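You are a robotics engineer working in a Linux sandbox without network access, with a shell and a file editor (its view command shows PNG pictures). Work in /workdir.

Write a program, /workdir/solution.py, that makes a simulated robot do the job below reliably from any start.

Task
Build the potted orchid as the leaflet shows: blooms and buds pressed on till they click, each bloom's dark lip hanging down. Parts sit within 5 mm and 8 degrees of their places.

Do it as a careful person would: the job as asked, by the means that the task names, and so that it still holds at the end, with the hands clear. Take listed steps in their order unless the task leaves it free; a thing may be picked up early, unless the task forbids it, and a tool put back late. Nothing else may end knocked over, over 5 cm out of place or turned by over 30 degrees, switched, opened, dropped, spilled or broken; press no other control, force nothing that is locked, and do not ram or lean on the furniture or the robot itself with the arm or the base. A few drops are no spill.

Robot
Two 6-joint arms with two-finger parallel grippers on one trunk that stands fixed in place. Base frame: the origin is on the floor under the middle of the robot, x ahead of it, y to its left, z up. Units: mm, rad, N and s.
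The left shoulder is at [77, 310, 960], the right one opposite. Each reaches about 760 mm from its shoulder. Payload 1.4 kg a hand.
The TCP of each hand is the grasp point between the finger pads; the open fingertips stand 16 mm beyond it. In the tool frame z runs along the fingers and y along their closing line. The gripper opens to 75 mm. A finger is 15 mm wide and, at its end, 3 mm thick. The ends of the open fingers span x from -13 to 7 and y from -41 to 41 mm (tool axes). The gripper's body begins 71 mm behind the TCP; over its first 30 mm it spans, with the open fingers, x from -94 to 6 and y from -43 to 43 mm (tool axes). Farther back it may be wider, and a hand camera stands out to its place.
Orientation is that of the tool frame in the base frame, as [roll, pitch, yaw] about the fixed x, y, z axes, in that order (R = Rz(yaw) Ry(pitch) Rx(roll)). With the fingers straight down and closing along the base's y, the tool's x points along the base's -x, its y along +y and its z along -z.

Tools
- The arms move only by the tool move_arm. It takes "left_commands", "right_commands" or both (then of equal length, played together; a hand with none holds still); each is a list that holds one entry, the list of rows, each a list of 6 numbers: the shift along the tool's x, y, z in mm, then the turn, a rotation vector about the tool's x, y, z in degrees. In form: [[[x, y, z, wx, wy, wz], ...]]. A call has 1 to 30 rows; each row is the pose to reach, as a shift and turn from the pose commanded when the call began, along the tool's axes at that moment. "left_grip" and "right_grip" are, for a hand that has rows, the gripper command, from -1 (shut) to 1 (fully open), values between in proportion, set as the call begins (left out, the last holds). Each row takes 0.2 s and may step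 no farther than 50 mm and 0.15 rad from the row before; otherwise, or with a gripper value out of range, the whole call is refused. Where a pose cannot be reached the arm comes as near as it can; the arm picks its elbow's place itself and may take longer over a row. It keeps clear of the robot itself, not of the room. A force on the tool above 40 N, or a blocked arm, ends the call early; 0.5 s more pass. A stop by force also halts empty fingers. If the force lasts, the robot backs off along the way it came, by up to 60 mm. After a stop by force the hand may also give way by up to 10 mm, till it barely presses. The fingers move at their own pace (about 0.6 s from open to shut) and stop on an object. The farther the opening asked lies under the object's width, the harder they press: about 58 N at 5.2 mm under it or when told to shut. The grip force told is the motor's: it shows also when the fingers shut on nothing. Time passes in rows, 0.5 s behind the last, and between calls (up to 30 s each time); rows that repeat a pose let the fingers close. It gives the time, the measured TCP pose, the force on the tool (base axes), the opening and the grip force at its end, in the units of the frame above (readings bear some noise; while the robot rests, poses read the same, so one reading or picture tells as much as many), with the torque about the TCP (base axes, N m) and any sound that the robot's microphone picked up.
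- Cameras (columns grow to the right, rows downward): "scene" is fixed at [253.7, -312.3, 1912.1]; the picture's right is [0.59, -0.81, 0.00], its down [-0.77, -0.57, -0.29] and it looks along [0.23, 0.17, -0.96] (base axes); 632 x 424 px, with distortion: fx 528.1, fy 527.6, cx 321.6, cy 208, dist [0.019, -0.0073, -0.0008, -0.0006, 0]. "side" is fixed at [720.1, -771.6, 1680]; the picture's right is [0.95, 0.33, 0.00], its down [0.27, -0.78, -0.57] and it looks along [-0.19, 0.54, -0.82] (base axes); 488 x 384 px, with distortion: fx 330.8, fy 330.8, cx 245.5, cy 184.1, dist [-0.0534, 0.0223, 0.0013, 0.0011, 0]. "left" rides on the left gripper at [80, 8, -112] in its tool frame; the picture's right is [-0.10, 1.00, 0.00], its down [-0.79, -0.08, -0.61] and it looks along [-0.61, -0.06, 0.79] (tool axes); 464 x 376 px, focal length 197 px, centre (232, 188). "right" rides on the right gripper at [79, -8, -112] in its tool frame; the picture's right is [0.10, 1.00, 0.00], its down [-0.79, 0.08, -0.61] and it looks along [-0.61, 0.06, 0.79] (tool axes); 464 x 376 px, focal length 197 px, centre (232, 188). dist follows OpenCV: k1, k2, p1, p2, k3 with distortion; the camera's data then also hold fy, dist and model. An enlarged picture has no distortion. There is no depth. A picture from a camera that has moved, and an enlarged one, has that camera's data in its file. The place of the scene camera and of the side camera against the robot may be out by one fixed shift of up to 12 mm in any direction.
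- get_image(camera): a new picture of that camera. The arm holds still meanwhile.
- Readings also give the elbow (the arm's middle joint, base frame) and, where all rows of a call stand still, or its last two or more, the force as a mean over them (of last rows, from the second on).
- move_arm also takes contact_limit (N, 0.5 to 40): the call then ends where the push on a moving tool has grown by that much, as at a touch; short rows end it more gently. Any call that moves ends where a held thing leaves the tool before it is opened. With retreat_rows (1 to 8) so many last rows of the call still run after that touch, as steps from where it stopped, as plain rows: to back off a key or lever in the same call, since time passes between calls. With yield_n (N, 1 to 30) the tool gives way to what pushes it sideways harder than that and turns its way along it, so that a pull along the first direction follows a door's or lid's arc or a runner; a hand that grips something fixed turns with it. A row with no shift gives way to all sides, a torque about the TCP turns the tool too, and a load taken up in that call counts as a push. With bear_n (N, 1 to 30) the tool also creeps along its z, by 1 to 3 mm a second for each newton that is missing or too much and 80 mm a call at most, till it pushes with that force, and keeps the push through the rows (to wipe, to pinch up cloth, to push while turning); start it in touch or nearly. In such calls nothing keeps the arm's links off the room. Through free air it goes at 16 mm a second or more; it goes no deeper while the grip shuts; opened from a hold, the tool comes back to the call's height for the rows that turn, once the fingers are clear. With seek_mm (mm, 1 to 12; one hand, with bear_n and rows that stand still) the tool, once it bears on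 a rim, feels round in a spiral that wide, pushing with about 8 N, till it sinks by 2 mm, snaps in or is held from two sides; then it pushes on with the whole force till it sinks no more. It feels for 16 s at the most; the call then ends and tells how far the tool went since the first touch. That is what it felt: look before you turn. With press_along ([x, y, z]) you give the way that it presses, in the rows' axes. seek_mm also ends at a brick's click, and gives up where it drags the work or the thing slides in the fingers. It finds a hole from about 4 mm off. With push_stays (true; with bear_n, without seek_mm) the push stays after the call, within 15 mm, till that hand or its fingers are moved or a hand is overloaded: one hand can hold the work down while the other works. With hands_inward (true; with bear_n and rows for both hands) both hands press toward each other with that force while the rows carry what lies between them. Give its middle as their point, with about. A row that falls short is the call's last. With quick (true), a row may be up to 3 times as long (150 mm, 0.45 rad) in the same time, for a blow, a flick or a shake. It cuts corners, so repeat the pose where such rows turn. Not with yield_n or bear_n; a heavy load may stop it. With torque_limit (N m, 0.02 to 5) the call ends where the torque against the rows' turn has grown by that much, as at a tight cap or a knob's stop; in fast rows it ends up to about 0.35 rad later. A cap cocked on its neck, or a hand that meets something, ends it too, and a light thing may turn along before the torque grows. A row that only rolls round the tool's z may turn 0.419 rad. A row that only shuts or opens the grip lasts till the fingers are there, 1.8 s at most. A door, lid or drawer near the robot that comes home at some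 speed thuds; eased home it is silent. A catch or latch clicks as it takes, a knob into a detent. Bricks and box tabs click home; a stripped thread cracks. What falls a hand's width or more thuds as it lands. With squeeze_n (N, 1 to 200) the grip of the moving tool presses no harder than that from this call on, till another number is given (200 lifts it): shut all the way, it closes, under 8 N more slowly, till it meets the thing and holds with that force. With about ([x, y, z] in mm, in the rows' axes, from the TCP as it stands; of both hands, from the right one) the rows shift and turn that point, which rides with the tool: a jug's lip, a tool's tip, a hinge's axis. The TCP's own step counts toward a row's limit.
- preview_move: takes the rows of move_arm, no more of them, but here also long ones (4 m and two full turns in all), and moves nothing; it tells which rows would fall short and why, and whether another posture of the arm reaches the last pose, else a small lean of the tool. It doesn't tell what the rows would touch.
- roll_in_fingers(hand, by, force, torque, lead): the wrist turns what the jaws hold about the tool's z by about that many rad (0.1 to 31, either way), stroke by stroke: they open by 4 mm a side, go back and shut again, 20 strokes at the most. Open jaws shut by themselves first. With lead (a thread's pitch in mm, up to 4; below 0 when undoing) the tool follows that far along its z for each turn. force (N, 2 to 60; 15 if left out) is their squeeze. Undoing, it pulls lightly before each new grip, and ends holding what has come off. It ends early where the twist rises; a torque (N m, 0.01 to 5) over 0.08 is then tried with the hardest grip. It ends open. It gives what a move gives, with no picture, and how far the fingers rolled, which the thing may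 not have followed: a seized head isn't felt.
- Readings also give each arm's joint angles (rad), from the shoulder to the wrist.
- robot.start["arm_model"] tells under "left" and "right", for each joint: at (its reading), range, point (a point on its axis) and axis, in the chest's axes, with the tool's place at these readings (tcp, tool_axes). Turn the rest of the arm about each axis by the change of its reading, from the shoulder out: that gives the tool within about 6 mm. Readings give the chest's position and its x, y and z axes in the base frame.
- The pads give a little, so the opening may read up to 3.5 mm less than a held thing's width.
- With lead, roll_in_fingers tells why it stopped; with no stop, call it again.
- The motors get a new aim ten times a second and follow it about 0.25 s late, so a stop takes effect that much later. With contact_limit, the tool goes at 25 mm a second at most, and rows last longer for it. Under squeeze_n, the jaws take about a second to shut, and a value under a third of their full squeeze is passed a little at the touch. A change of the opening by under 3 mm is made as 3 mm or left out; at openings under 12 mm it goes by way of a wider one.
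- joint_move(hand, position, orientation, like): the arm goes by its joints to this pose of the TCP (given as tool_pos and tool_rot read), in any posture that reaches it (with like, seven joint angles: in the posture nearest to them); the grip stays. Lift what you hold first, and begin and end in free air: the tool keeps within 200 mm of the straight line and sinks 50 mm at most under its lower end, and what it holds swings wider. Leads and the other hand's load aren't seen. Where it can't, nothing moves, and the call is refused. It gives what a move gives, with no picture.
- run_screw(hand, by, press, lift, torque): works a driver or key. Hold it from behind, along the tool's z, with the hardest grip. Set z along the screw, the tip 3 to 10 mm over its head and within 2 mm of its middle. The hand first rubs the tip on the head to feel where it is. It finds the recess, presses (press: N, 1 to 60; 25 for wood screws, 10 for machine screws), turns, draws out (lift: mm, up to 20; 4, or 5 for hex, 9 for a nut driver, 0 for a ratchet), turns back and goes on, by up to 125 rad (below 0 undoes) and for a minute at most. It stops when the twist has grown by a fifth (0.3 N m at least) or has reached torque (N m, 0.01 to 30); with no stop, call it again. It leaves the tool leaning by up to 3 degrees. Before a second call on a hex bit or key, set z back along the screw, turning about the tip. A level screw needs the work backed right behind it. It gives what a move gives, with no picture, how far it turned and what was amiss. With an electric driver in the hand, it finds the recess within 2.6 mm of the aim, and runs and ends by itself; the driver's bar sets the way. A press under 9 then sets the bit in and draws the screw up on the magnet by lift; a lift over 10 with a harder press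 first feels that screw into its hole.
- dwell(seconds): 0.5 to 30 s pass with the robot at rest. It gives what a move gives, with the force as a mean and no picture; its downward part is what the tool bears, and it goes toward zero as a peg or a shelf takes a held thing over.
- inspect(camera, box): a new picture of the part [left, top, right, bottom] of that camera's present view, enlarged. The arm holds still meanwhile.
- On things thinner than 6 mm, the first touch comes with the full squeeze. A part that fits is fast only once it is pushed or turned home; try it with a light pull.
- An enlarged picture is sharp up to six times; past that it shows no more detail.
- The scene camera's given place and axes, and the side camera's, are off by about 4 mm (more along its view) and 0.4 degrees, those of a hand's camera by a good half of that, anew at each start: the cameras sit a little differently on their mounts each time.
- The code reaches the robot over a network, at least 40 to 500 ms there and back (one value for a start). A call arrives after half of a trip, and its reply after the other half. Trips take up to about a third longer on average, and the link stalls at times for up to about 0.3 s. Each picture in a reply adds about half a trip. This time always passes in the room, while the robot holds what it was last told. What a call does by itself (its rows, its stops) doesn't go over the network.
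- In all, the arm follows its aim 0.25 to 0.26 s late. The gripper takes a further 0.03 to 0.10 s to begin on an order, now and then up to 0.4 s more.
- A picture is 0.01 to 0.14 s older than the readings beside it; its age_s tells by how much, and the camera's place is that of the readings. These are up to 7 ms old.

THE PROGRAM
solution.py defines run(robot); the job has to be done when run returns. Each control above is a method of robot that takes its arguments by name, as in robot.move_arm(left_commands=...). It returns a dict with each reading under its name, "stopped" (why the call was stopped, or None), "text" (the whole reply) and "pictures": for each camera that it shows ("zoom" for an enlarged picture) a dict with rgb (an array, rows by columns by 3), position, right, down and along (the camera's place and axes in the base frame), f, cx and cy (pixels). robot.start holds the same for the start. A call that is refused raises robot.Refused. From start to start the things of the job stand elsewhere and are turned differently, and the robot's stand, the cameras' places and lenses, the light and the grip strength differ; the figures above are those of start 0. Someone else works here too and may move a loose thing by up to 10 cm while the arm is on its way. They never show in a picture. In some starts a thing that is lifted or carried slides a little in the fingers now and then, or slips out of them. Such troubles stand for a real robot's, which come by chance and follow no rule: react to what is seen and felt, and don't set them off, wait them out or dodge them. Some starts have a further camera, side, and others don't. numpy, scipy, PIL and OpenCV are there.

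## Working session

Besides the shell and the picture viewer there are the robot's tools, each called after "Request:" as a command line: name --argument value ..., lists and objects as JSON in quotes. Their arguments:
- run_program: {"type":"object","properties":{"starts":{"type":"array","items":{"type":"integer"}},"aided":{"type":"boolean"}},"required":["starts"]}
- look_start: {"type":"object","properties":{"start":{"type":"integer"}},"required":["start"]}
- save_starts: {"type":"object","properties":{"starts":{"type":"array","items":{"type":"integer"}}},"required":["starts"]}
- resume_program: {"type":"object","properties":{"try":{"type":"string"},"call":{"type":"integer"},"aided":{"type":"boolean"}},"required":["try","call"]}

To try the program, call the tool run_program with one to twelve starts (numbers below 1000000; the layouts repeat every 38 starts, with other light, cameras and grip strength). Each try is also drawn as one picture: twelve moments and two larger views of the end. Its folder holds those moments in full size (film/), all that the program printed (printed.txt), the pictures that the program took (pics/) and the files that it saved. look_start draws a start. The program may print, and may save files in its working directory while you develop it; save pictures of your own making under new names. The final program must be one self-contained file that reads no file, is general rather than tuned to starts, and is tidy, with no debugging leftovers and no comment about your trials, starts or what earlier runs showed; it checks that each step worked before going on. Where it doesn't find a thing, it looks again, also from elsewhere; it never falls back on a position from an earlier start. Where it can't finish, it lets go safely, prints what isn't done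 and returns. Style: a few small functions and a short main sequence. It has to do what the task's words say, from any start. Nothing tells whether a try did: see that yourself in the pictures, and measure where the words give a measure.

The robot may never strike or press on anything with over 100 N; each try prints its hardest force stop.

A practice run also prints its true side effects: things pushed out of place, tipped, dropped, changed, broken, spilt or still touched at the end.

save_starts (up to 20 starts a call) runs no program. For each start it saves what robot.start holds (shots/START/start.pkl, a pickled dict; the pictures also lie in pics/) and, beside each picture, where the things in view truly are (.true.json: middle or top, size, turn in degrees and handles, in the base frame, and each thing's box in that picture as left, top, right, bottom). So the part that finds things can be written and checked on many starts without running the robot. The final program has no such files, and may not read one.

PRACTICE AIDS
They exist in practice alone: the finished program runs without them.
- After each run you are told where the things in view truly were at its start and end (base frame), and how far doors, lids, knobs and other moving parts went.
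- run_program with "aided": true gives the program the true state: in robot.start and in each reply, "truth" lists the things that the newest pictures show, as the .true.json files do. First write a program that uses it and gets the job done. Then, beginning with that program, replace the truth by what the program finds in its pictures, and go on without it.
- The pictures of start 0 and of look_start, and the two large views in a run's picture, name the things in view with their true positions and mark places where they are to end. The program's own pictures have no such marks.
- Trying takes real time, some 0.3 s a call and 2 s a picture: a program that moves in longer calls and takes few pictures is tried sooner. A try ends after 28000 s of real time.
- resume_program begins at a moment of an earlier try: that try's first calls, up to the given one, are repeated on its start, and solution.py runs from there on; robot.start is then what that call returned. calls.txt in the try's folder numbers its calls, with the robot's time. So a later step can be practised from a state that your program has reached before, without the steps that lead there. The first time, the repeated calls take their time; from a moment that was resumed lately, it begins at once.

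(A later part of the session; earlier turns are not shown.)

```bash
cd /workdir/dev/src; cat a_geom.py b_models.py c_vision.py
```

```text
import contextlib
import copy
import functools
import itertools

import cv2
import numpy as np
from scipy.interpolate import PchipInterpolator
from scipy.linalg import block_diag
from scipy.optimize import least_squares
from scipy.spatial import ConvexHull, cKDTree
from scipy.spatial.transform import Rotation

X, Y, Z = np.eye(3)
SIDES = ("left", "right")


# ---------------------------------------------------------------- geometry

def unit(v):
    v = np.asarray(v, float)
    return v / (np.linalg.norm(v, axis=-1, keepdims=True) + 1e-12)


def pose(R=None, p=(0, 0, 0)):
    T = np.eye(4)
    T[:3, 3] = p
    if R is not None:
        T[:3, :3] = R
    return T


def shift(x=0.0, y=0.0, z=0.0):
    return pose(p=(x, y, z))


def turn(axis, degrees):
    return pose(Rotation.from_rotvec(unit(axis) * np.radians(degrees)).as_matrix())


def frame(z, x, p=(0, 0, 0)):
    """The pose at p whose z axis is z and whose x axis is nearest to x."""
    z = unit(z)
    x = unit(np.asarray(x, float) - z * (z @ x))
    return pose(np.c_[x, np.cross(z, x), z], p)


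def inv(T):
    return np.linalg.inv(T)


def apply(T, points):
    return np.asarray(points, float) @ np.swapaxes(T[..., :3, :3], -1, -2) + (T[:3, 3] if T.ndim == 2 else T[:, None, :3, 3])


def twist(T):
    """Shift (mm) and rotation vector (rad) of a pose."""
    return np.r_[T[:3, 3], Rotation.from_matrix(T[:3, :3]).as_rotvec()]


def untwist(v):
    return pose(Rotation.from_rotvec(v[3:]).as_matrix(), v[:3])


def adjoint(T):
    """The matrix that turns a small twist in the frame T into the same motion in the frame that T is given in."""
    A = np.kron(np.eye(2), T[:3, :3])
    A[:3, 3:] = np.cross(np.eye(3), T[:3, 3]) @ T[:3, :3]
    return A


def gap(A, B):
    """Distance (mm) and angle (degrees) between two poses."""
    d = twist(inv(A) @ B)
    return np.linalg.norm(d[:3]), np.degrees(np.linalg.norm(d[3:]))


def angle(a, b):
    return np.degrees(np.arccos(np.clip(unit(a) @ unit(b), -1, 1)))


def wrap(a):
    return (a + np.pi) % (2 * np.pi) - np.pi


class Kinematics:
    """One arm: a turntable, three parallel joints and a wrist whose last two axes meet."""

    JOINTS = [0, 1, 3, 4, 5, 6]

    def __init__(self, start, side):
        model, chest = start["arm_model"][side], np.array(start["chest position"])
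        self.at = np.array(model["at"])[self.JOINTS]
        self.range = np.array(model["range"])[self.JOINTS]
        self.points = np.array(model["point"])[self.JOINTS] + chest
        self.axes = unit(np.array(model["axis"])[self.JOINTS])
        tool_axes = Rotation.from_matrix(np.array(model["tool_axes"]).T).as_matrix()
        self.tool = pose(tool_axes, np.array(model["tcp"]) + chest)
        p, a = self.points, self.axes
        wrist = p[4] + a[4] * ((p[5] - p[4]) @ a[4])
        self.wrist_in_tool = apply(inv(self.tool), wrist)
        ahead = np.cross(a[1], Z)
        plane = [complex((v - p[0]) @ ahead, v[2]) for v in (p[1], p[2], p[3], wrist)]
        self.shoulder, self.links = plane[0], np.diff(plane)
        self.base, self.offset = np.eye(4), np.zeros(6)
        self.offset = self.at - self._angles(self.tool[None])[0][0]

    def chain(self, q):
        """For joint angles (n, 6): the tool poses, and each joint's point and axis."""
        q = np.atleast_2d(q)
        T = np.tile(self.base, (len(q), 1, 1))
        points, axes = [], []
        for i in range(6):
            points.append(T[:, :3, :3] @ self.points[i] + T[:, :3, 3])
            axes.append(T[:, :3, :3] @ self.axes[i])
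            step = np.tile(np.eye(4), (len(q), 1, 1))
            step[:, :3, :3] = Rotation.from_rotvec(np.outer(q[:, i] - self.at[i], self.axes[i])).as_matrix()
            step[:, :3, 3] = self.points[i] - step[:, :3, :3] @ self.points[i]
            T = T @ step
        return T @ self.tool, np.stack(points, 1), np.stack(axes, 1)

    def forward(self, q):
        return self.chain(q)[0][0]

    def _angles(self, T):
        w = T[:, :3, :3] @ self.wrist_in_tool + T[:, :3, 3]
        flat = (w[:, 0] - self.points[0, 0]) + 1j * (w[:, 1] - self.points[0, 1])
        heading = np.angle(flat)
        ahead = np.c_[np.cos(heading), np.sin(heading), 0 * heading]
        left = np.cross(Z, ahead)
        z = T[:, :3, 2]
        pitch = np.arctan2(z[:, 2], np.sum(z * ahead, 1))
        lean = np.arcsin(np.clip(np.sum(z * left, 1), -1, 1))
        up = Z * np.cos(pitch)[:, None] - ahead * np.sin(pitch)[:, None]
        roll = np.arctan2(np.sum(T[:, :3, 1] * up, 1), -np.sum(T[:, :3, 0] * up, 1))
        l1, l2, l3 = np.abs(self.links)
        d = np.abs(flat) + 1j * w[:, 2] - l3 * np.exp(1j * pitch) - self.shoulder
        cosine = (np.abs(d) ** 2 - l1 ** 2 - l2 ** 2) / (2 * l1 * l2)
        bend = np.arccos(np.clip(cosine, -1, 1))
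        upper = np.angle(d) + np.arctan2(l2 * np.sin(bend), l1 + l2 * np.cos(bend))
        a, hand = self.axes, self.tool[:3, 2]
        q = np.c_[heading * np.sign(a[0, 2]), -upper, bend, wrap(upper - bend - pitch),
                  lean * np.sign(np.cross(a[4], hand) @ a[3]), roll * np.sign(a[5] @ hand)]
        return q + self.offset, np.where(np.abs(cosine) < 1, bend - 0.15, -0.15 - (np.abs(cosine) - 1))

    def inverse(self, T):
        """For tool poses (n, 4, 4): joint angles, and the margin (rad) to the nearest joint stop or to full stretch."""
        q, stretch = self._angles(inv(self.base) @ np.asarray(T).reshape(-1, 4, 4))
        return q, np.minimum(np.minimum(q - self.range[:, 0], self.range[:, 1] - q).min(1), stretch / 3)


# ---------------------------------------------------------------- the things

TABLE, TABLE_SIZE = 740.0, (680, 1180)

COLOURS = {
    "leaf": lambda r, g, b: (g - np.maximum(r, b)) / (g + 0.05) * 5 - 0.3,
    "stem": lambda r, g, b: np.minimum((g - b) * 6 - 0.3 * (g + 0.05), (g - r) * 5 + 0.7 * (g + 0.05)) / (g + 0.05),
    "soil": lambda r, g, b: np.minimum((g - b) * 4 - 0.4, (g - 0.92 * r) * 16),
    "slot": lambda r, g, b: 1 - (g - b) * 3.5,
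    "petal": lambda r, g, b: (np.minimum(r, 1.5 * b) - g - np.maximum(g - b, 0) * 3) / (r + 0.1) * 4 - 0.25,
    "hub": lambda r, g, b: (np.minimum(r, 1.1 * b) - g) / (g + 0.05) * 9 - 0.3,
    "lip": lambda r, g, b: np.minimum(r - 2.6 * g, 3 * (r - 1.3 * b)) / (r + 0.08) * 2.5,
    "lobe": lambda r, g, b: np.minimum(g - 1.9 * b, 3 * (r - g)) / (g + 0.08) * 2.5,
    "column": lambda r, g, b: np.minimum(g - 0.68 * r, b - 0.45 * r) / (r + 0.08) * 5,
    "bud": lambda r, g, b: np.minimum((g - b) * 5 - 0.6 * (g + 0.05), (g - r) * 7 + 0.9 * (g + 0.05)) / (g + 0.05),
    "wood": lambda r, g, b: np.minimum(r - g, g - b) / (r + 0.1) * 16 - 0.4,
    "finger": lambda r, g, b: 2.2 - (r + g + b) * 1.2,
}


class Model:
    """A rigid thing as convex pieces, each of one colour; those of other colours than COLOURS aren't looked for."""

    def __init__(self, pieces, covers=({}, {})):
        self.vertices = np.concatenate([np.asarray(v, float) for v, _ in pieces])
        ends = np.cumsum([len(v) for v, _ in pieces])
        self.pieces = [(np.arange(e - len(v), e), colour) for e, (v, colour) in zip(ends, pieces)]
        self.colours = list(dict.fromkeys(colour for _, colour in pieces if colour in COLOURS))
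        self.covers = covers  # which colours hide which, seen from the side of +z and from that of -z
        self.middle = (self.vertices.min(0) + self.vertices.max(0)) / 2
        self.radius = np.linalg.norm(self.vertices - self.middle, axis=1).max()
        self.skins, self.spacing = {}, 12 if self.radius > 200 else 1.5 if self.radius < 30 else 2.5

    def skin(self, spacing):
        """Points on the surface, about that far apart."""
        if spacing not in self.skins:
            points = []
            for piece, _ in self.pieces:
                corners = self.vertices[piece][ConvexHull(self.vertices[piece], qhull_options="QJ").simplices]
                n = int(np.linalg.norm(corners - np.roll(corners, 1, 1), axis=2).max() / spacing * 1.5) + 1
                shares = np.array([(i, j, n - i - j) for i in range(n + 1) for j in range(n + 1 - i)]) / n
                points.append((shares @ corners).reshape(-1, 3))
            points = np.concatenate(points)
            self.skins[spacing] = points[np.unique(np.round(points / spacing) @ [1, 1e3, 1e6], return_index=True)[1]]
        return self.skins[spacing]


def box(xs, ys, zs):
    return np.array([(x, y, z) for x in xs for y in ys for z in zs], float)


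def ring(centre, axis, radius, n=10):
    T = frame(axis, np.array([0.31, 0.57, 0.76]), centre)
    a = np.arange(n) * 2 * np.pi / n
    return apply(T, np.c_[np.cos(a), np.sin(a), 0 * a] * radius)


def rod(a, b, radius, n=12):
    a, b = np.asarray(a, float), np.asarray(b, float)
    return np.r_[ring(a, b - a, radius, n), ring(b, b - a, radius, n)]


def lathe(heights, radii):
    return np.concatenate([ring((0, 0, z), Z, r, 16) for z, r in zip(heights, radii)])


def slab(length, width, height):
    return Model([(box([-width / 2, width / 2], [-length / 2, length / 2], [0, height]), "wood")])


def pot_walls():
    return [(apply(turn(Z, a), box([46.5, 50.5], [-50.5, 50.5], [0, 79])), "rim") for a in range(0, 360, 90)]


def pot_model():
    """Origin under the middle; the spikes' slots lie along y."""
    slots = [(0, 34, 8.78, 4.28), (0, 14, 4.79, 6.76), (28, 0, 4.28, 8.78)]
    pieces = [(box([s * x - a, s * x + a], [s * y - b, s * y + b], [SOIL]), "slot") for x, y, a, b in slots for s in (1, -1)]
    return Model([(box([-46, 46], [-46, 46], [SOIL]), "soil")] + pieces + pot_walls(), ({"soil": ["slot", "rim"]}, {}))


def blade(x0, length, heights, widths):
    """Points along a leaf's midrib, the normals there, and the half widths."""
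    s = np.array([0, .07, .15, .25, .35, .45, .55, .65, .74, .82, .89, .94, .98, 1])
    rib = np.c_[x0 + length * s, 0 * s, np.polyval(heights, s)]
    return rib, np.cross(unit(np.gradient(rib, s, axis=0)), Y), PchipInterpolator([0, .15, .35, .55, .74, .89, .98, 1], widths)(s)


def leaf_model(rib, normal, half):
    """Origin at the foot of the tang; z up the tang, x toward the blade's tip."""
    pieces = [(np.r_[box([-2.5, 2.5], [-7, 7], [2, 36.5]), box([-1.5, 1.5], [-6, 6], [0])], "leaf")]
    for side in (Y, -Y):
        edge = rib + np.outer(half, side)
        cuts = np.stack([rib + normal, rib - normal, edge + 0.8 * normal, edge], 1)
        pieces += [(np.r_[a, b], "leaf") for a, b in zip(cuts, cuts[1:])]
    return Model(pieces)


def stem_line(foot, length, heading):
    """A spike's stem, from the top of its tang to its tip."""
    a = np.polyval(heading, (np.arange(160) + 0.5) / 160)
    return np.cumsum(np.r_[[[0, foot, 0]], np.c_[np.sin(a), np.cos(a), 0 * a] * length / 160], 0)


def spike_model(stem, pegs):
    """Origin at the foot of the tang; y up the tang, z along the pegs."""
    pieces = [(np.r_[box([-5, 5], [3, stem[0, 1]], [-3, 3]), box([-3.9, 3.9], [0], [-1.9, 1.9])], "stem")]
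    rings = [ring(p, d, 3.05) for p, d in zip(stem[::8], np.gradient(stem, axis=0)[::8])]
    pieces += [(np.r_[a, b], "stem") for a, b in zip(rings, rings[1:])]
    for x, y, root in pegs:
        pieces.append((rod([x, y, -2.8], [x, y, COLLAR], 4.78), "stem"))
        pieces.append((lathe([COLLAR, PEG_TIP - 2, PEG_TIP], [1.95, 1.95, 1.3]) + [x, y, 0], "stem"))
        if root:
            pieces.append((rod(stem[root], [x, y, -0.5], 2.1), "stem"))
    return Model(pieces)


def petal(heading, r0, r1, width, egg, point, z0, z1, bow, cup, roll=0.0, aside=0.0):
    a = np.arange(20) * np.pi / 10
    u = np.r_[(1 - np.cos(a)) / 2, 0.5]
    v = np.r_[np.sin(a) * (1 - egg * np.cos(a) + point * np.cos(a) ** 2), 0]
    height = z0 + (z1 - z0) * u + 4 * bow * u * (1 - u) + cup * v * v + roll * v
    return apply(turn(Z, heading), np.c_[r0 + (r1 - r0) * u, aside + width * v, height])


def bloom_model():
    """Origin at the mouth of the socket; z toward the face, the lip toward -y."""
    pairs = [(petal(13.99, 1.9, 22.49, 12.22, 0.21, 0, 13.51, 15.83, -2.32, 2.67, 0.18, -0.05), "petal"),
             (petal(-48.18, 0.11, 21.95, 7.52, 0.08, -0.26, 9.98, 13.42, 1.56, -0.9, 0.08, 0.05), "petal"),
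             (petal(-41.79, 1.02, 6.99, 2.94, 0.13, 0.08, 14.03, 19.54, 0.18, -0.38, 0.34, 0.39), "lobe")]
    pieces = [(v * [side, 1, 1], colour) for v, colour in pairs for side in (1, -1)]
    pieces += [(petal(90, 0.82, 21.92, 7.45, 0.07, -0.26, 10.41, 14.0, 1.33, -0.81), "petal"),
               (petal(-90, 2.25, 13.91, 5.47, -0.05, -0.07, 14.81, 19.82, 1.49, -1.06), "lip"),
               (lathe([14.05, 14.6, 15.6, 16.7, 17.7, 18.3], [0.57, 1.56, 2.13, 2.13, 1.56, 0.57]) + 0.94 * Y, "column"),
               (lathe([0, 10], [5, 5]), "hub"), (lathe([11.5, 14.5], [21, 21]), None)]
    return Model(pieces, ({"petal": ["lip", "lobe", "column"], "lip": ["lobe", "column"], "lobe": ["column"], "hub": ["petal"]},
                          dict.fromkeys(["lip", "lobe", "column", "hub"], ["petal"])))


def bud_model():
    """Origin at the mouth of the socket; z toward the tip."""
    heights = 10.3 + 16.7 * np.array([0, .08, .2, .35, .5, .65, .8, .92, 1])
    return Model([(lathe([0, 11.3], [5, 5]), "bud"), (lathe(heights, [5.19, 5, 7.32, 7.7, 7.55, 7, 5.11, 2.13, 0.1]), "bud")])


def leaflet_model():
    """An A3 board on a prop. Origin at the middle of its foot; it leans toward +x."""
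    return Model([(np.r_[box([0, 200], [-210, 210], [0]), box([150], [-210, 210], [257])], None)])


FINGER = np.array([  # z, x from, x to, inner face, thickness at the edge, thickness at the rib
    (16, -2.27, 4.33, -0.06, 0.01, 0.25), (14.5, -4.79, 6.62, -0.02, 1.63, 2.86), (0, -17.73, 6.36, 0.02, 3.3, 5.61),
    (-12, -28.42, 6.53, 0.76, 3.58, 6.93), (-28, -42.91, 6.66, 0.91, 8.04, 13.38), (-42, -62.45, 6.68, 1.81, 10.33, 18.33),
    (-52, -88.5, 6.87, 2.32, 10.16, 21.45), (-58, -94, 7, 2, 12, 29), (-71, -94, 7, 2, 12, 29)])
PALM = Model([(box([-94, 10], [-52, 52], [-110, -66]), None)])


def gripper_model(width):
    """The fingers at that opening and the body, in the tool frame."""
    pieces = [(PALM.vertices, None)]
    for side in (1, -1):
        cuts = [np.array([(b, y, z), (a, y, z), (a, y + edge, z), (max(a, b - 6), y + rib, z), (b, y + rib, z)])
                for z, a, b, y, edge, rib in FINGER]
        pieces += [((np.r_[a, b] + Y * width / 2) * [1, side, 1], "finger" if b[0, 2] > -45 else None) for a, b in zip(cuts, cuts[1:])]
    return Model(pieces)


SOIL, COLLAR, PEG_TIP = 75.0, 4.2, 13.0
STEMS = {"tall spike": stem_line(42.98, 277.25, [-1.851, 2.127, -2.308, 0.076]),
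         "short spike": stem_line(42.51, 244.48, [1.804, -2.034, 2.244, -0.04])}
PEGS = {"tall spike": [(-38.56, 114.23, 45), (-17.52, 163.92, 62), (-71.62, 157.88, 81), (-68.49, 211.59, 98),
                       (-114.44, 184.11, 115), (-138.1, 233.82, 133), (-177.3, 207.05, 0)],
        "short spike": [(42.12, 109.62, 50), (25.03, 160.72, 70), (77.72, 148.42, 90), (83.5, 201.95, 110),
                        (123.19, 165.83, 130), (160.46, 183.96, 0)]}
< truncated lines 326-339 >

class View:
    """An undistorted picture, its camera, maps of how well each pixel matches a colour, and the depth of what is in the way."""

    def __init__(self, picture, white, camera=None):
        self.rgb = picture["rgb"].astype(np.float32) / np.float32(white)
        self.f, self.centre = picture["f"], np.array([picture["cx"], picture["cy"]]) - PIXEL_CENTRE
        self.camera = camera_of(picture) if camera is None else camera
        self.doubt = np.array([0.7, 0.7, 0.7, 0.003, 0.003, 0.003])
        self.shape = self.rgb.shape[:2]
        self.depth = np.full(self.shape, FAR, np.float32)
        self.maps, self.blur = {}, 1.0

    @property
    def hidden(self):
        return self.depth < FAR

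    def project(self, points):
        c = apply(inv(self.camera), points)
        return c[..., :2] / np.maximum(c[..., 2:], 5.0) * self.f + self.centre

    def ray(self, pixels):
        p = (np.asarray(pixels, float) - self.centre) / self.f
        return unit(np.concatenate([p, np.ones_like(p[..., :1])], -1)) @ self.camera[:3, :3].T

    def at_height(self, pixels, z):
        ray, eye = self.ray(pixels), self.camera[:3, 3]
        return eye + ray * ((z - eye[2]) / ray[..., 2:])

    def distance(self, points):
        return np.maximum((points - self.camera[:3, 3]) @ self.camera[:3, 2], 20.0)

    def scale(self, point):
        """Pixels per mm at a point."""
        return self.f / self.distance(point)

    def colour(self, name):
        if name not in self.maps:
            r, g, b = cv2.split(cv2.GaussianBlur(self.rgb, (0, 0), self.blur))
            self.maps[name] = np.clip(COLOURS[name](r, g, b), 0, 1).astype(np.float32)
        return self.maps[name]

    def copy(self):
        twin = copy.copy(self)
        twin.depth = self.depth.copy()
        return twin

    def crop(self, point, radius, density=np.inf):
        """The surroundings of a point, at no more than that many pixels per mm."""
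        k = min(1.0, density / self.scale(point))
        half = int(radius * self.scale(point)) + 1
        corner = np.round(self.project(point)).astype(int) - half
        move, size = np.float32(np.c_[np.eye(2), -corner]), (2 * half, 2 * half)
        part, n = copy.copy(self), max(int(2 * half * k), 4)
        part.rgb = cv2.resize(cv2.warpAffine(self.rgb, move, size), (n, n), interpolation=cv2.INTER_AREA)
        part.depth = cv2.resize(cv2.warpAffine(self.depth, move, size, flags=cv2.INTER_NEAREST), (n, n), interpolation=cv2.INTER_NEAREST)
        part.f, part.centre = self.f * n / size[0], (self.centre - corner + 0.5) * n / size[0] - 0.5
        part.shape, part.maps, part.blur = (n, n), {}, max(self.blur * k, 0.3)
        return part

    def paint(self, model, T, colour=None):
        """The silhouette of a model, or of its pieces of one colour."""
        image = np.zeros(self.shape, np.uint8)
        pixels = np.round(np.clip(self.project(apply(T, model.vertices)), -4000, 4000) * 16).astype(np.int32)
        for piece, name in model.pieces:
            if colour in (None, name):
                cv2.fillConvexPoly(image, cv2.convexHull(pixels[piece]), 1, shift=4)
        return image

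    def hide(self, model, T, border=3):
        """Leave out all that a model's silhouette covers."""
        self.depth[grow(self.paint(model, T), border) > 0] = 0

    def cover(self, points, spacing):
        """Leave out what lies behind a surface, given as points that far apart."""
        pixels, distance = np.round(self.project(points)).astype(int), self.distance(points)
        inside = (pixels >= 0).all(1) & (pixels < self.shape[::-1]).all(1) & (distance > 30)
        if inside.any():
            layer = np.full(self.shape, FAR, np.float32)
            np.minimum.at(layer, (pixels[inside, 1], pixels[inside, 0]), distance[inside])
            size = 2 * int(0.8 * spacing * self.f / np.median(distance[inside])) + 3
            self.depth = np.minimum(self.depth, cv2.erode(layer, np.ones((size, size))))

    def cover_balls(self, balls):
        layer = np.full(self.shape, FAR, np.float32)
        for ball in balls[np.argsort(-self.distance(balls[:, :3]))]:
            distance, pixel = self.distance(ball[:3]), np.clip(self.project(ball[:3]), -9000, 9000)
            if distance > 20 + ball[3]:
                cv2.circle(layer, pixel.astype(int).tolist(), int(ball[3] * self.f / distance) + 1, distance - ball[3], -1)
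        self.depth = np.minimum(self.depth, layer)


def camera_of(picture):
    return pose(Rotation.from_matrix(np.c_[picture["right"], picture["down"], picture["along"]]).as_matrix(), picture["position"])


def grow(mask, pixels):
    return cv2.dilate(mask, np.ones((2 * int(pixels) + 1,) * 2, np.uint8))


def grey_of(rgb):
    """The colour that this camera gives to grey things."""
    x = rgb[::4, ::4].reshape(-1, 3).astype(float)
    x = x[x.sum(1) > np.percentile(x.sum(1), 45)]
    grey = np.median(x, 0)
    for limit in (0.2, 0.1, 0.06):
        tint = np.ptp(x / grey, axis=1) / (x / grey).mean(1)
        grey = np.median(x[tint <= max(limit, np.percentile(tint, 10))], 0)
    return grey


def mosaic(tiles):
    """One picture from enlargements that share a camera."""
    f = max(t["f"] for t in tiles)
    spans = np.array([(np.array([(0, 0), t["rgb"].shape[1::-1]]) - [t["cx"], t["cy"]]) * f / t["f"] for t in tiles])
    low, high = spans[:, 0].min(0), spans[:, 1].max(0)
    rgb = np.zeros((*(high - low).astype(int)[::-1], 3), np.uint8)
    for t, span in zip(tiles, spans):
        k = f / t["f"]
        move = np.c_[np.eye(2) * k, span[0] - low + PIXEL_CENTRE * (k - 1)]
        cv2.warpAffine(t["rgb"], move, rgb.shape[1::-1], rgb, cv2.INTER_LINEAR, cv2.BORDER_TRANSPARENT)
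    seams = rgb.max(2) == 0
    rgb[seams] = cv2.dilate(rgb, np.ones((5, 5)))[seams]
    return dict(tiles[0], rgb=rgb, f=f, cx=-low[0], cy=-low[1])


def sample(image, pixels, outside=0):
    p = pixels.astype(np.float32).reshape(len(pixels), -1, 2)
    return cv2.remap(image, p[..., 0], p[..., 1], cv2.INTER_LINEAR, borderValue=outside).reshape(pixels.shape[:-1] + image.shape[2:])


def outline(view, model, T, spacing=5.0):
    """Points on the visible borders of a model's colours, in its own frame, with their outward normals and colours."""
    pixels = np.clip(view.project(apply(T, model.vertices)), -4000, 4000)
    found, covers = [(np.zeros((0, 3)), np.zeros((0, 2)), np.zeros(0, str))], model.covers[int((inv(T) @ view.camera)[2, 3] < 0)]
    for colour in model.colours:
        hulls = [piece[cv2.convexHull(pixels[piece].astype(np.float32), returnPoints=False)[:, 0]]
                 for piece, name in model.pieces if name == colour]
        a, b = np.concatenate(hulls), np.concatenate([np.roll(h, -1) for h in hulls])
        step = pixels[b] - pixels[a]
        run = np.r_[0, np.cumsum(np.linalg.norm(step, axis=1))]
        at = np.arange(spacing / 2, run[-1], max(spacing, run[-1] / 6000))
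        if len(at):
            k = np.searchsorted(run, at) - 1
            local = model.vertices[a[k]] + (model.vertices[b[k]] - model.vertices[a[k]]) * ((at - run[k]) / (run[k + 1] - run[k]))[:, None]
            point, normal = view.project(apply(T, local)), unit(step[k, ::-1] * [1, -1])
            ahead = np.minimum(sample(view.depth, point + 3 * normal), sample(view.depth, point - 3 * normal))
            keep = (sample(view.paint(model, T, colour), point + 2.2 * normal, 1) == 0) & (ahead > view.distance(apply(T, local)) - 2)
            for other in covers.get(colour, ()):
                keep &= sample(view.paint(model, T, other), point - 2 * normal) == 0
            found.append((local[keep], normal[keep], np.full(keep.sum(), colour)))
    return [np.concatenate(v) for v in zip(*found)]


def find_edges(view, points, normals, colours, reach):
    """How far along each normal the colour really ends (pixels), and how clearly."""
    steps = np.arange(-reach - 4, reach + 5, dtype=float)
    lines = view.project(points)[:, None] + normals[:, None] * steps[:, None]
    value = np.zeros(lines.shape[:2], np.float32)
    for name in set(colours):
        value[colours == name] = sample(view.colour(name), lines[colours == name])
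    drop = (value[:, :-8] + value[:, 1:-7] + value[:, 2:-6] - value[:, 6:-2] - value[:, 7:-1] - value[:, 8:]) / 3
    drop += 0.5 * (value[:, 3:-5] - value[:, 5:-3])
    blind = sample(view.depth, lines) < view.distance(points)[:, None] - 2
    drop[blind[:, :-8] | blind[:, 8:]] = 0
    best = np.argmax(drop * (1 - 0.4 * (steps[4:-4] / reach) ** 2), 1)
    rows = np.arange(len(points))
    near = best[:, None] + np.arange(9)
    rgb = sample(view.rgb, lines[rows[:, None], near])
    slope = np.maximum(np.einsum("nkc,nc->nk", np.diff(rgb, axis=1), rgb[:, 7] - rgb[:, 1]), 0) ** 2
    middle = slope @ (np.arange(8) - 3.5) / (slope.sum(1) + 1e-12)
    return steps[4:-4][best] + middle, drop[rows, best]


class Estimate:
    """The pose of a model as some views show it.

    prior is the information matrix of the first guess, in the model's frame. The guess moves along with the estimate base, if any.
    """

    def __init__(self, model, T, prior, views, base=None):
        self.model, self.T, self.prior, self.views, self.base = model, T, prior, views, base
        self.first = inv(base.T) @ T if base else T
        self.share, self.covariance = 0.0, inv(prior)

    @property
    def guess(self):
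        return self.base.T @ self.first if self.base else self.first


class Edges:
    """The edges of one estimate in one view, as terms of a least-squares fit."""

    def __init__(self, estimate, view, reach):
        self.estimate, self.view, self.reach = estimate, view, reach
        self.local, self.normal, colour = outline(view, estimate.model, estimate.T)
        if len(self.local):
            points = apply(estimate.T, self.local)
            offset, clear = find_edges(view, points, self.normal, colour, reach)
            self.target, self.clear = np.sum(view.project(points) * self.normal, 1) + offset, clear > 0.3

    def terms(self):
        """Information and pull for the model's and the camera's twist, with the outline free to swell a little."""
        view, T = self.view, self.estimate.T
        M = inv(view.camera) @ T
        c = apply(M, self.local)
        miss = self.target - np.sum(view.project(apply(T, self.local)) * self.normal, 1)
        slope = np.c_[self.normal, -np.sum(self.normal * c[:, :2], 1) / c[:, 2]] * (view.f / c[:, 2:])
        own = slope @ M[:3, :3]
        jac = np.c_[own, np.cross(self.local, own), -slope, -np.cross(c, slope), miss, np.ones(len(c))]
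        weight = self.clear / (1 + (miss / max(self.reach / 3, 1.0)) ** 2) ** 2 * EDGE_WEIGHT
        self.hits = self.clear & (np.abs(miss) < np.maximum(1.5, 0.5 * view.f / c[:, 2]))
        A = jac.T @ (jac * weight[:, None])
        A = A[:13, :13] - np.outer(A[13, :13], A[13, :13]) / (A[13, 13] + 4)
        return A[:12, :12], A[:12, 12]


def fit(estimates, reaches, moved=None):
    """Move the estimates onto their edges. All have the same views, each masked its own way; a base comes first. The cameras may shift a little."""
    cameras = [view.camera for view in estimates[0].views]
    for estimate in estimates:
        estimate.views = [copy.copy(view) for view in estimate.views]
        for view, camera in zip(estimate.views, moved or cameras):
            view.camera = camera
    prior = block_diag(*[e.prior for e in estimates], *[np.diag(view.doubt ** -2.0) for view in estimates[0].views])
    links = np.eye(len(prior))
    for i, estimate in enumerate(estimates):
        if estimate.base:
            links[6 * i:6 * i + 6, :6] = -adjoint(inv(estimate.first))
    for reach in reaches:
        edges = {(i, j + len(estimates)): Edges(e, view, reach) for i, e in enumerate(estimates) for j, view in enumerate(e.views)}
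        edges = {key: edge for key, edge in edges.items() if len(edge.local) >= 6}
        for _ in range(3):
            back = [inv(e.T) @ e.guess for e in estimates] + [inv(v.camera) @ C for v, C in zip(estimates[0].views, cameras)]
            information, pull = links.T @ prior @ links, links.T @ prior @ np.concatenate([twist(T) for T in back])
            for (i, j), edge in edges.items():
                rows = np.r_[6 * i:6 * i + 6, 6 * j:6 * j + 6]
                A, b = edge.terms()
                information[np.ix_(rows, rows)] += A
                pull[rows] += b
            steps = [untwist(v) for v in np.linalg.solve(information, pull).reshape(-1, 6)]
            for estimate, step in zip(estimates, steps):
                estimate.T = estimate.T @ step
                for view, move in zip(estimate.views, steps[len(estimates):]):
                    view.camera = view.camera @ move
    for i, estimate in enumerate(estimates):
        hits = np.concatenate([edge.hits for key, edge in edges.items() if key[0] == i] + [np.zeros(6)])
        estimate.share, estimate.covariance = hits.mean(), inv(information)[6 * i:6 * i + 6, 6 * i:6 * i + 6]
    return estimates


def leeway(T, mm, degrees, about=(0, 0, 0)):
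    """Information matrix, in the frame T, of a point of it known to mm and a turn known to degrees (base axes)."""
    to_base = np.kron(np.eye(2), T[:3, :3])
    to_base[:3, 3:] = T[:3, :3] @ np.cross(np.eye(3), about).T
    sigma = np.r_[np.broadcast_to(mm, 3), np.radians(np.broadcast_to(degrees, 3))]
    return to_base.T @ np.diag(sigma ** -2.0) @ to_base


def slide(view, model, T, reach_mm, twists=(0,)):
    """The pose whose silhouette matches best among those shifted across the line of sight and turned about it."""
    middle = apply(T, model.middle)
    sight, scale = unit(middle - view.camera[:3, 3]), view.scale(middle)
    k = min(1.0, 1.2 / scale)
    pad = int(reach_mm * scale * k) + 2

    def small(image):
        return cv2.resize(image.astype(np.float32), None, fx=k, fy=k, interpolation=cv2.INTER_AREA)

    seen = {c: cv2.copyMakeBorder(small(np.where(view.depth < view.distance(middle), 0, view.colour(c) - 0.3)), pad, pad, pad, pad, cv2.BORDER_CONSTANT, value=0)
            for c in model.colours}
    far = np.hypot(*np.mgrid[-pad:pad + 1, -pad:pad + 1]) / pad
    best = (-np.inf, T)
    for degrees in twists:
        U = shift(*middle) @ turn(sight, degrees) @ shift(*-middle) @ T
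        total = 0
        for c in model.colours:
            mask = small(view.paint(model, U, c))
            ring = cv2.dilate(mask, np.ones((5, 5), np.uint8)) - mask
            total = total + cv2.matchTemplate(seen[c], mask - 0.5 * ring, cv2.TM_CCORR) / np.sqrt(mask.sum() + 20)
        total = total * (1 - 0.2 * far ** 2)
        row, col = np.unravel_index(np.argmax(total), total.shape)
        if total[row, col] > best[0]:
            ray = view.ray(view.project(middle) + (np.array([col, row]) - pad) / k)
            eye, swing = view.camera[:3, 3], np.cross(sight, ray)
            best = (total[row, col], shift(*eye) @ untwist(np.r_[0, 0, 0, swing]) @ shift(*-eye) @ U)
    return best[1]
```

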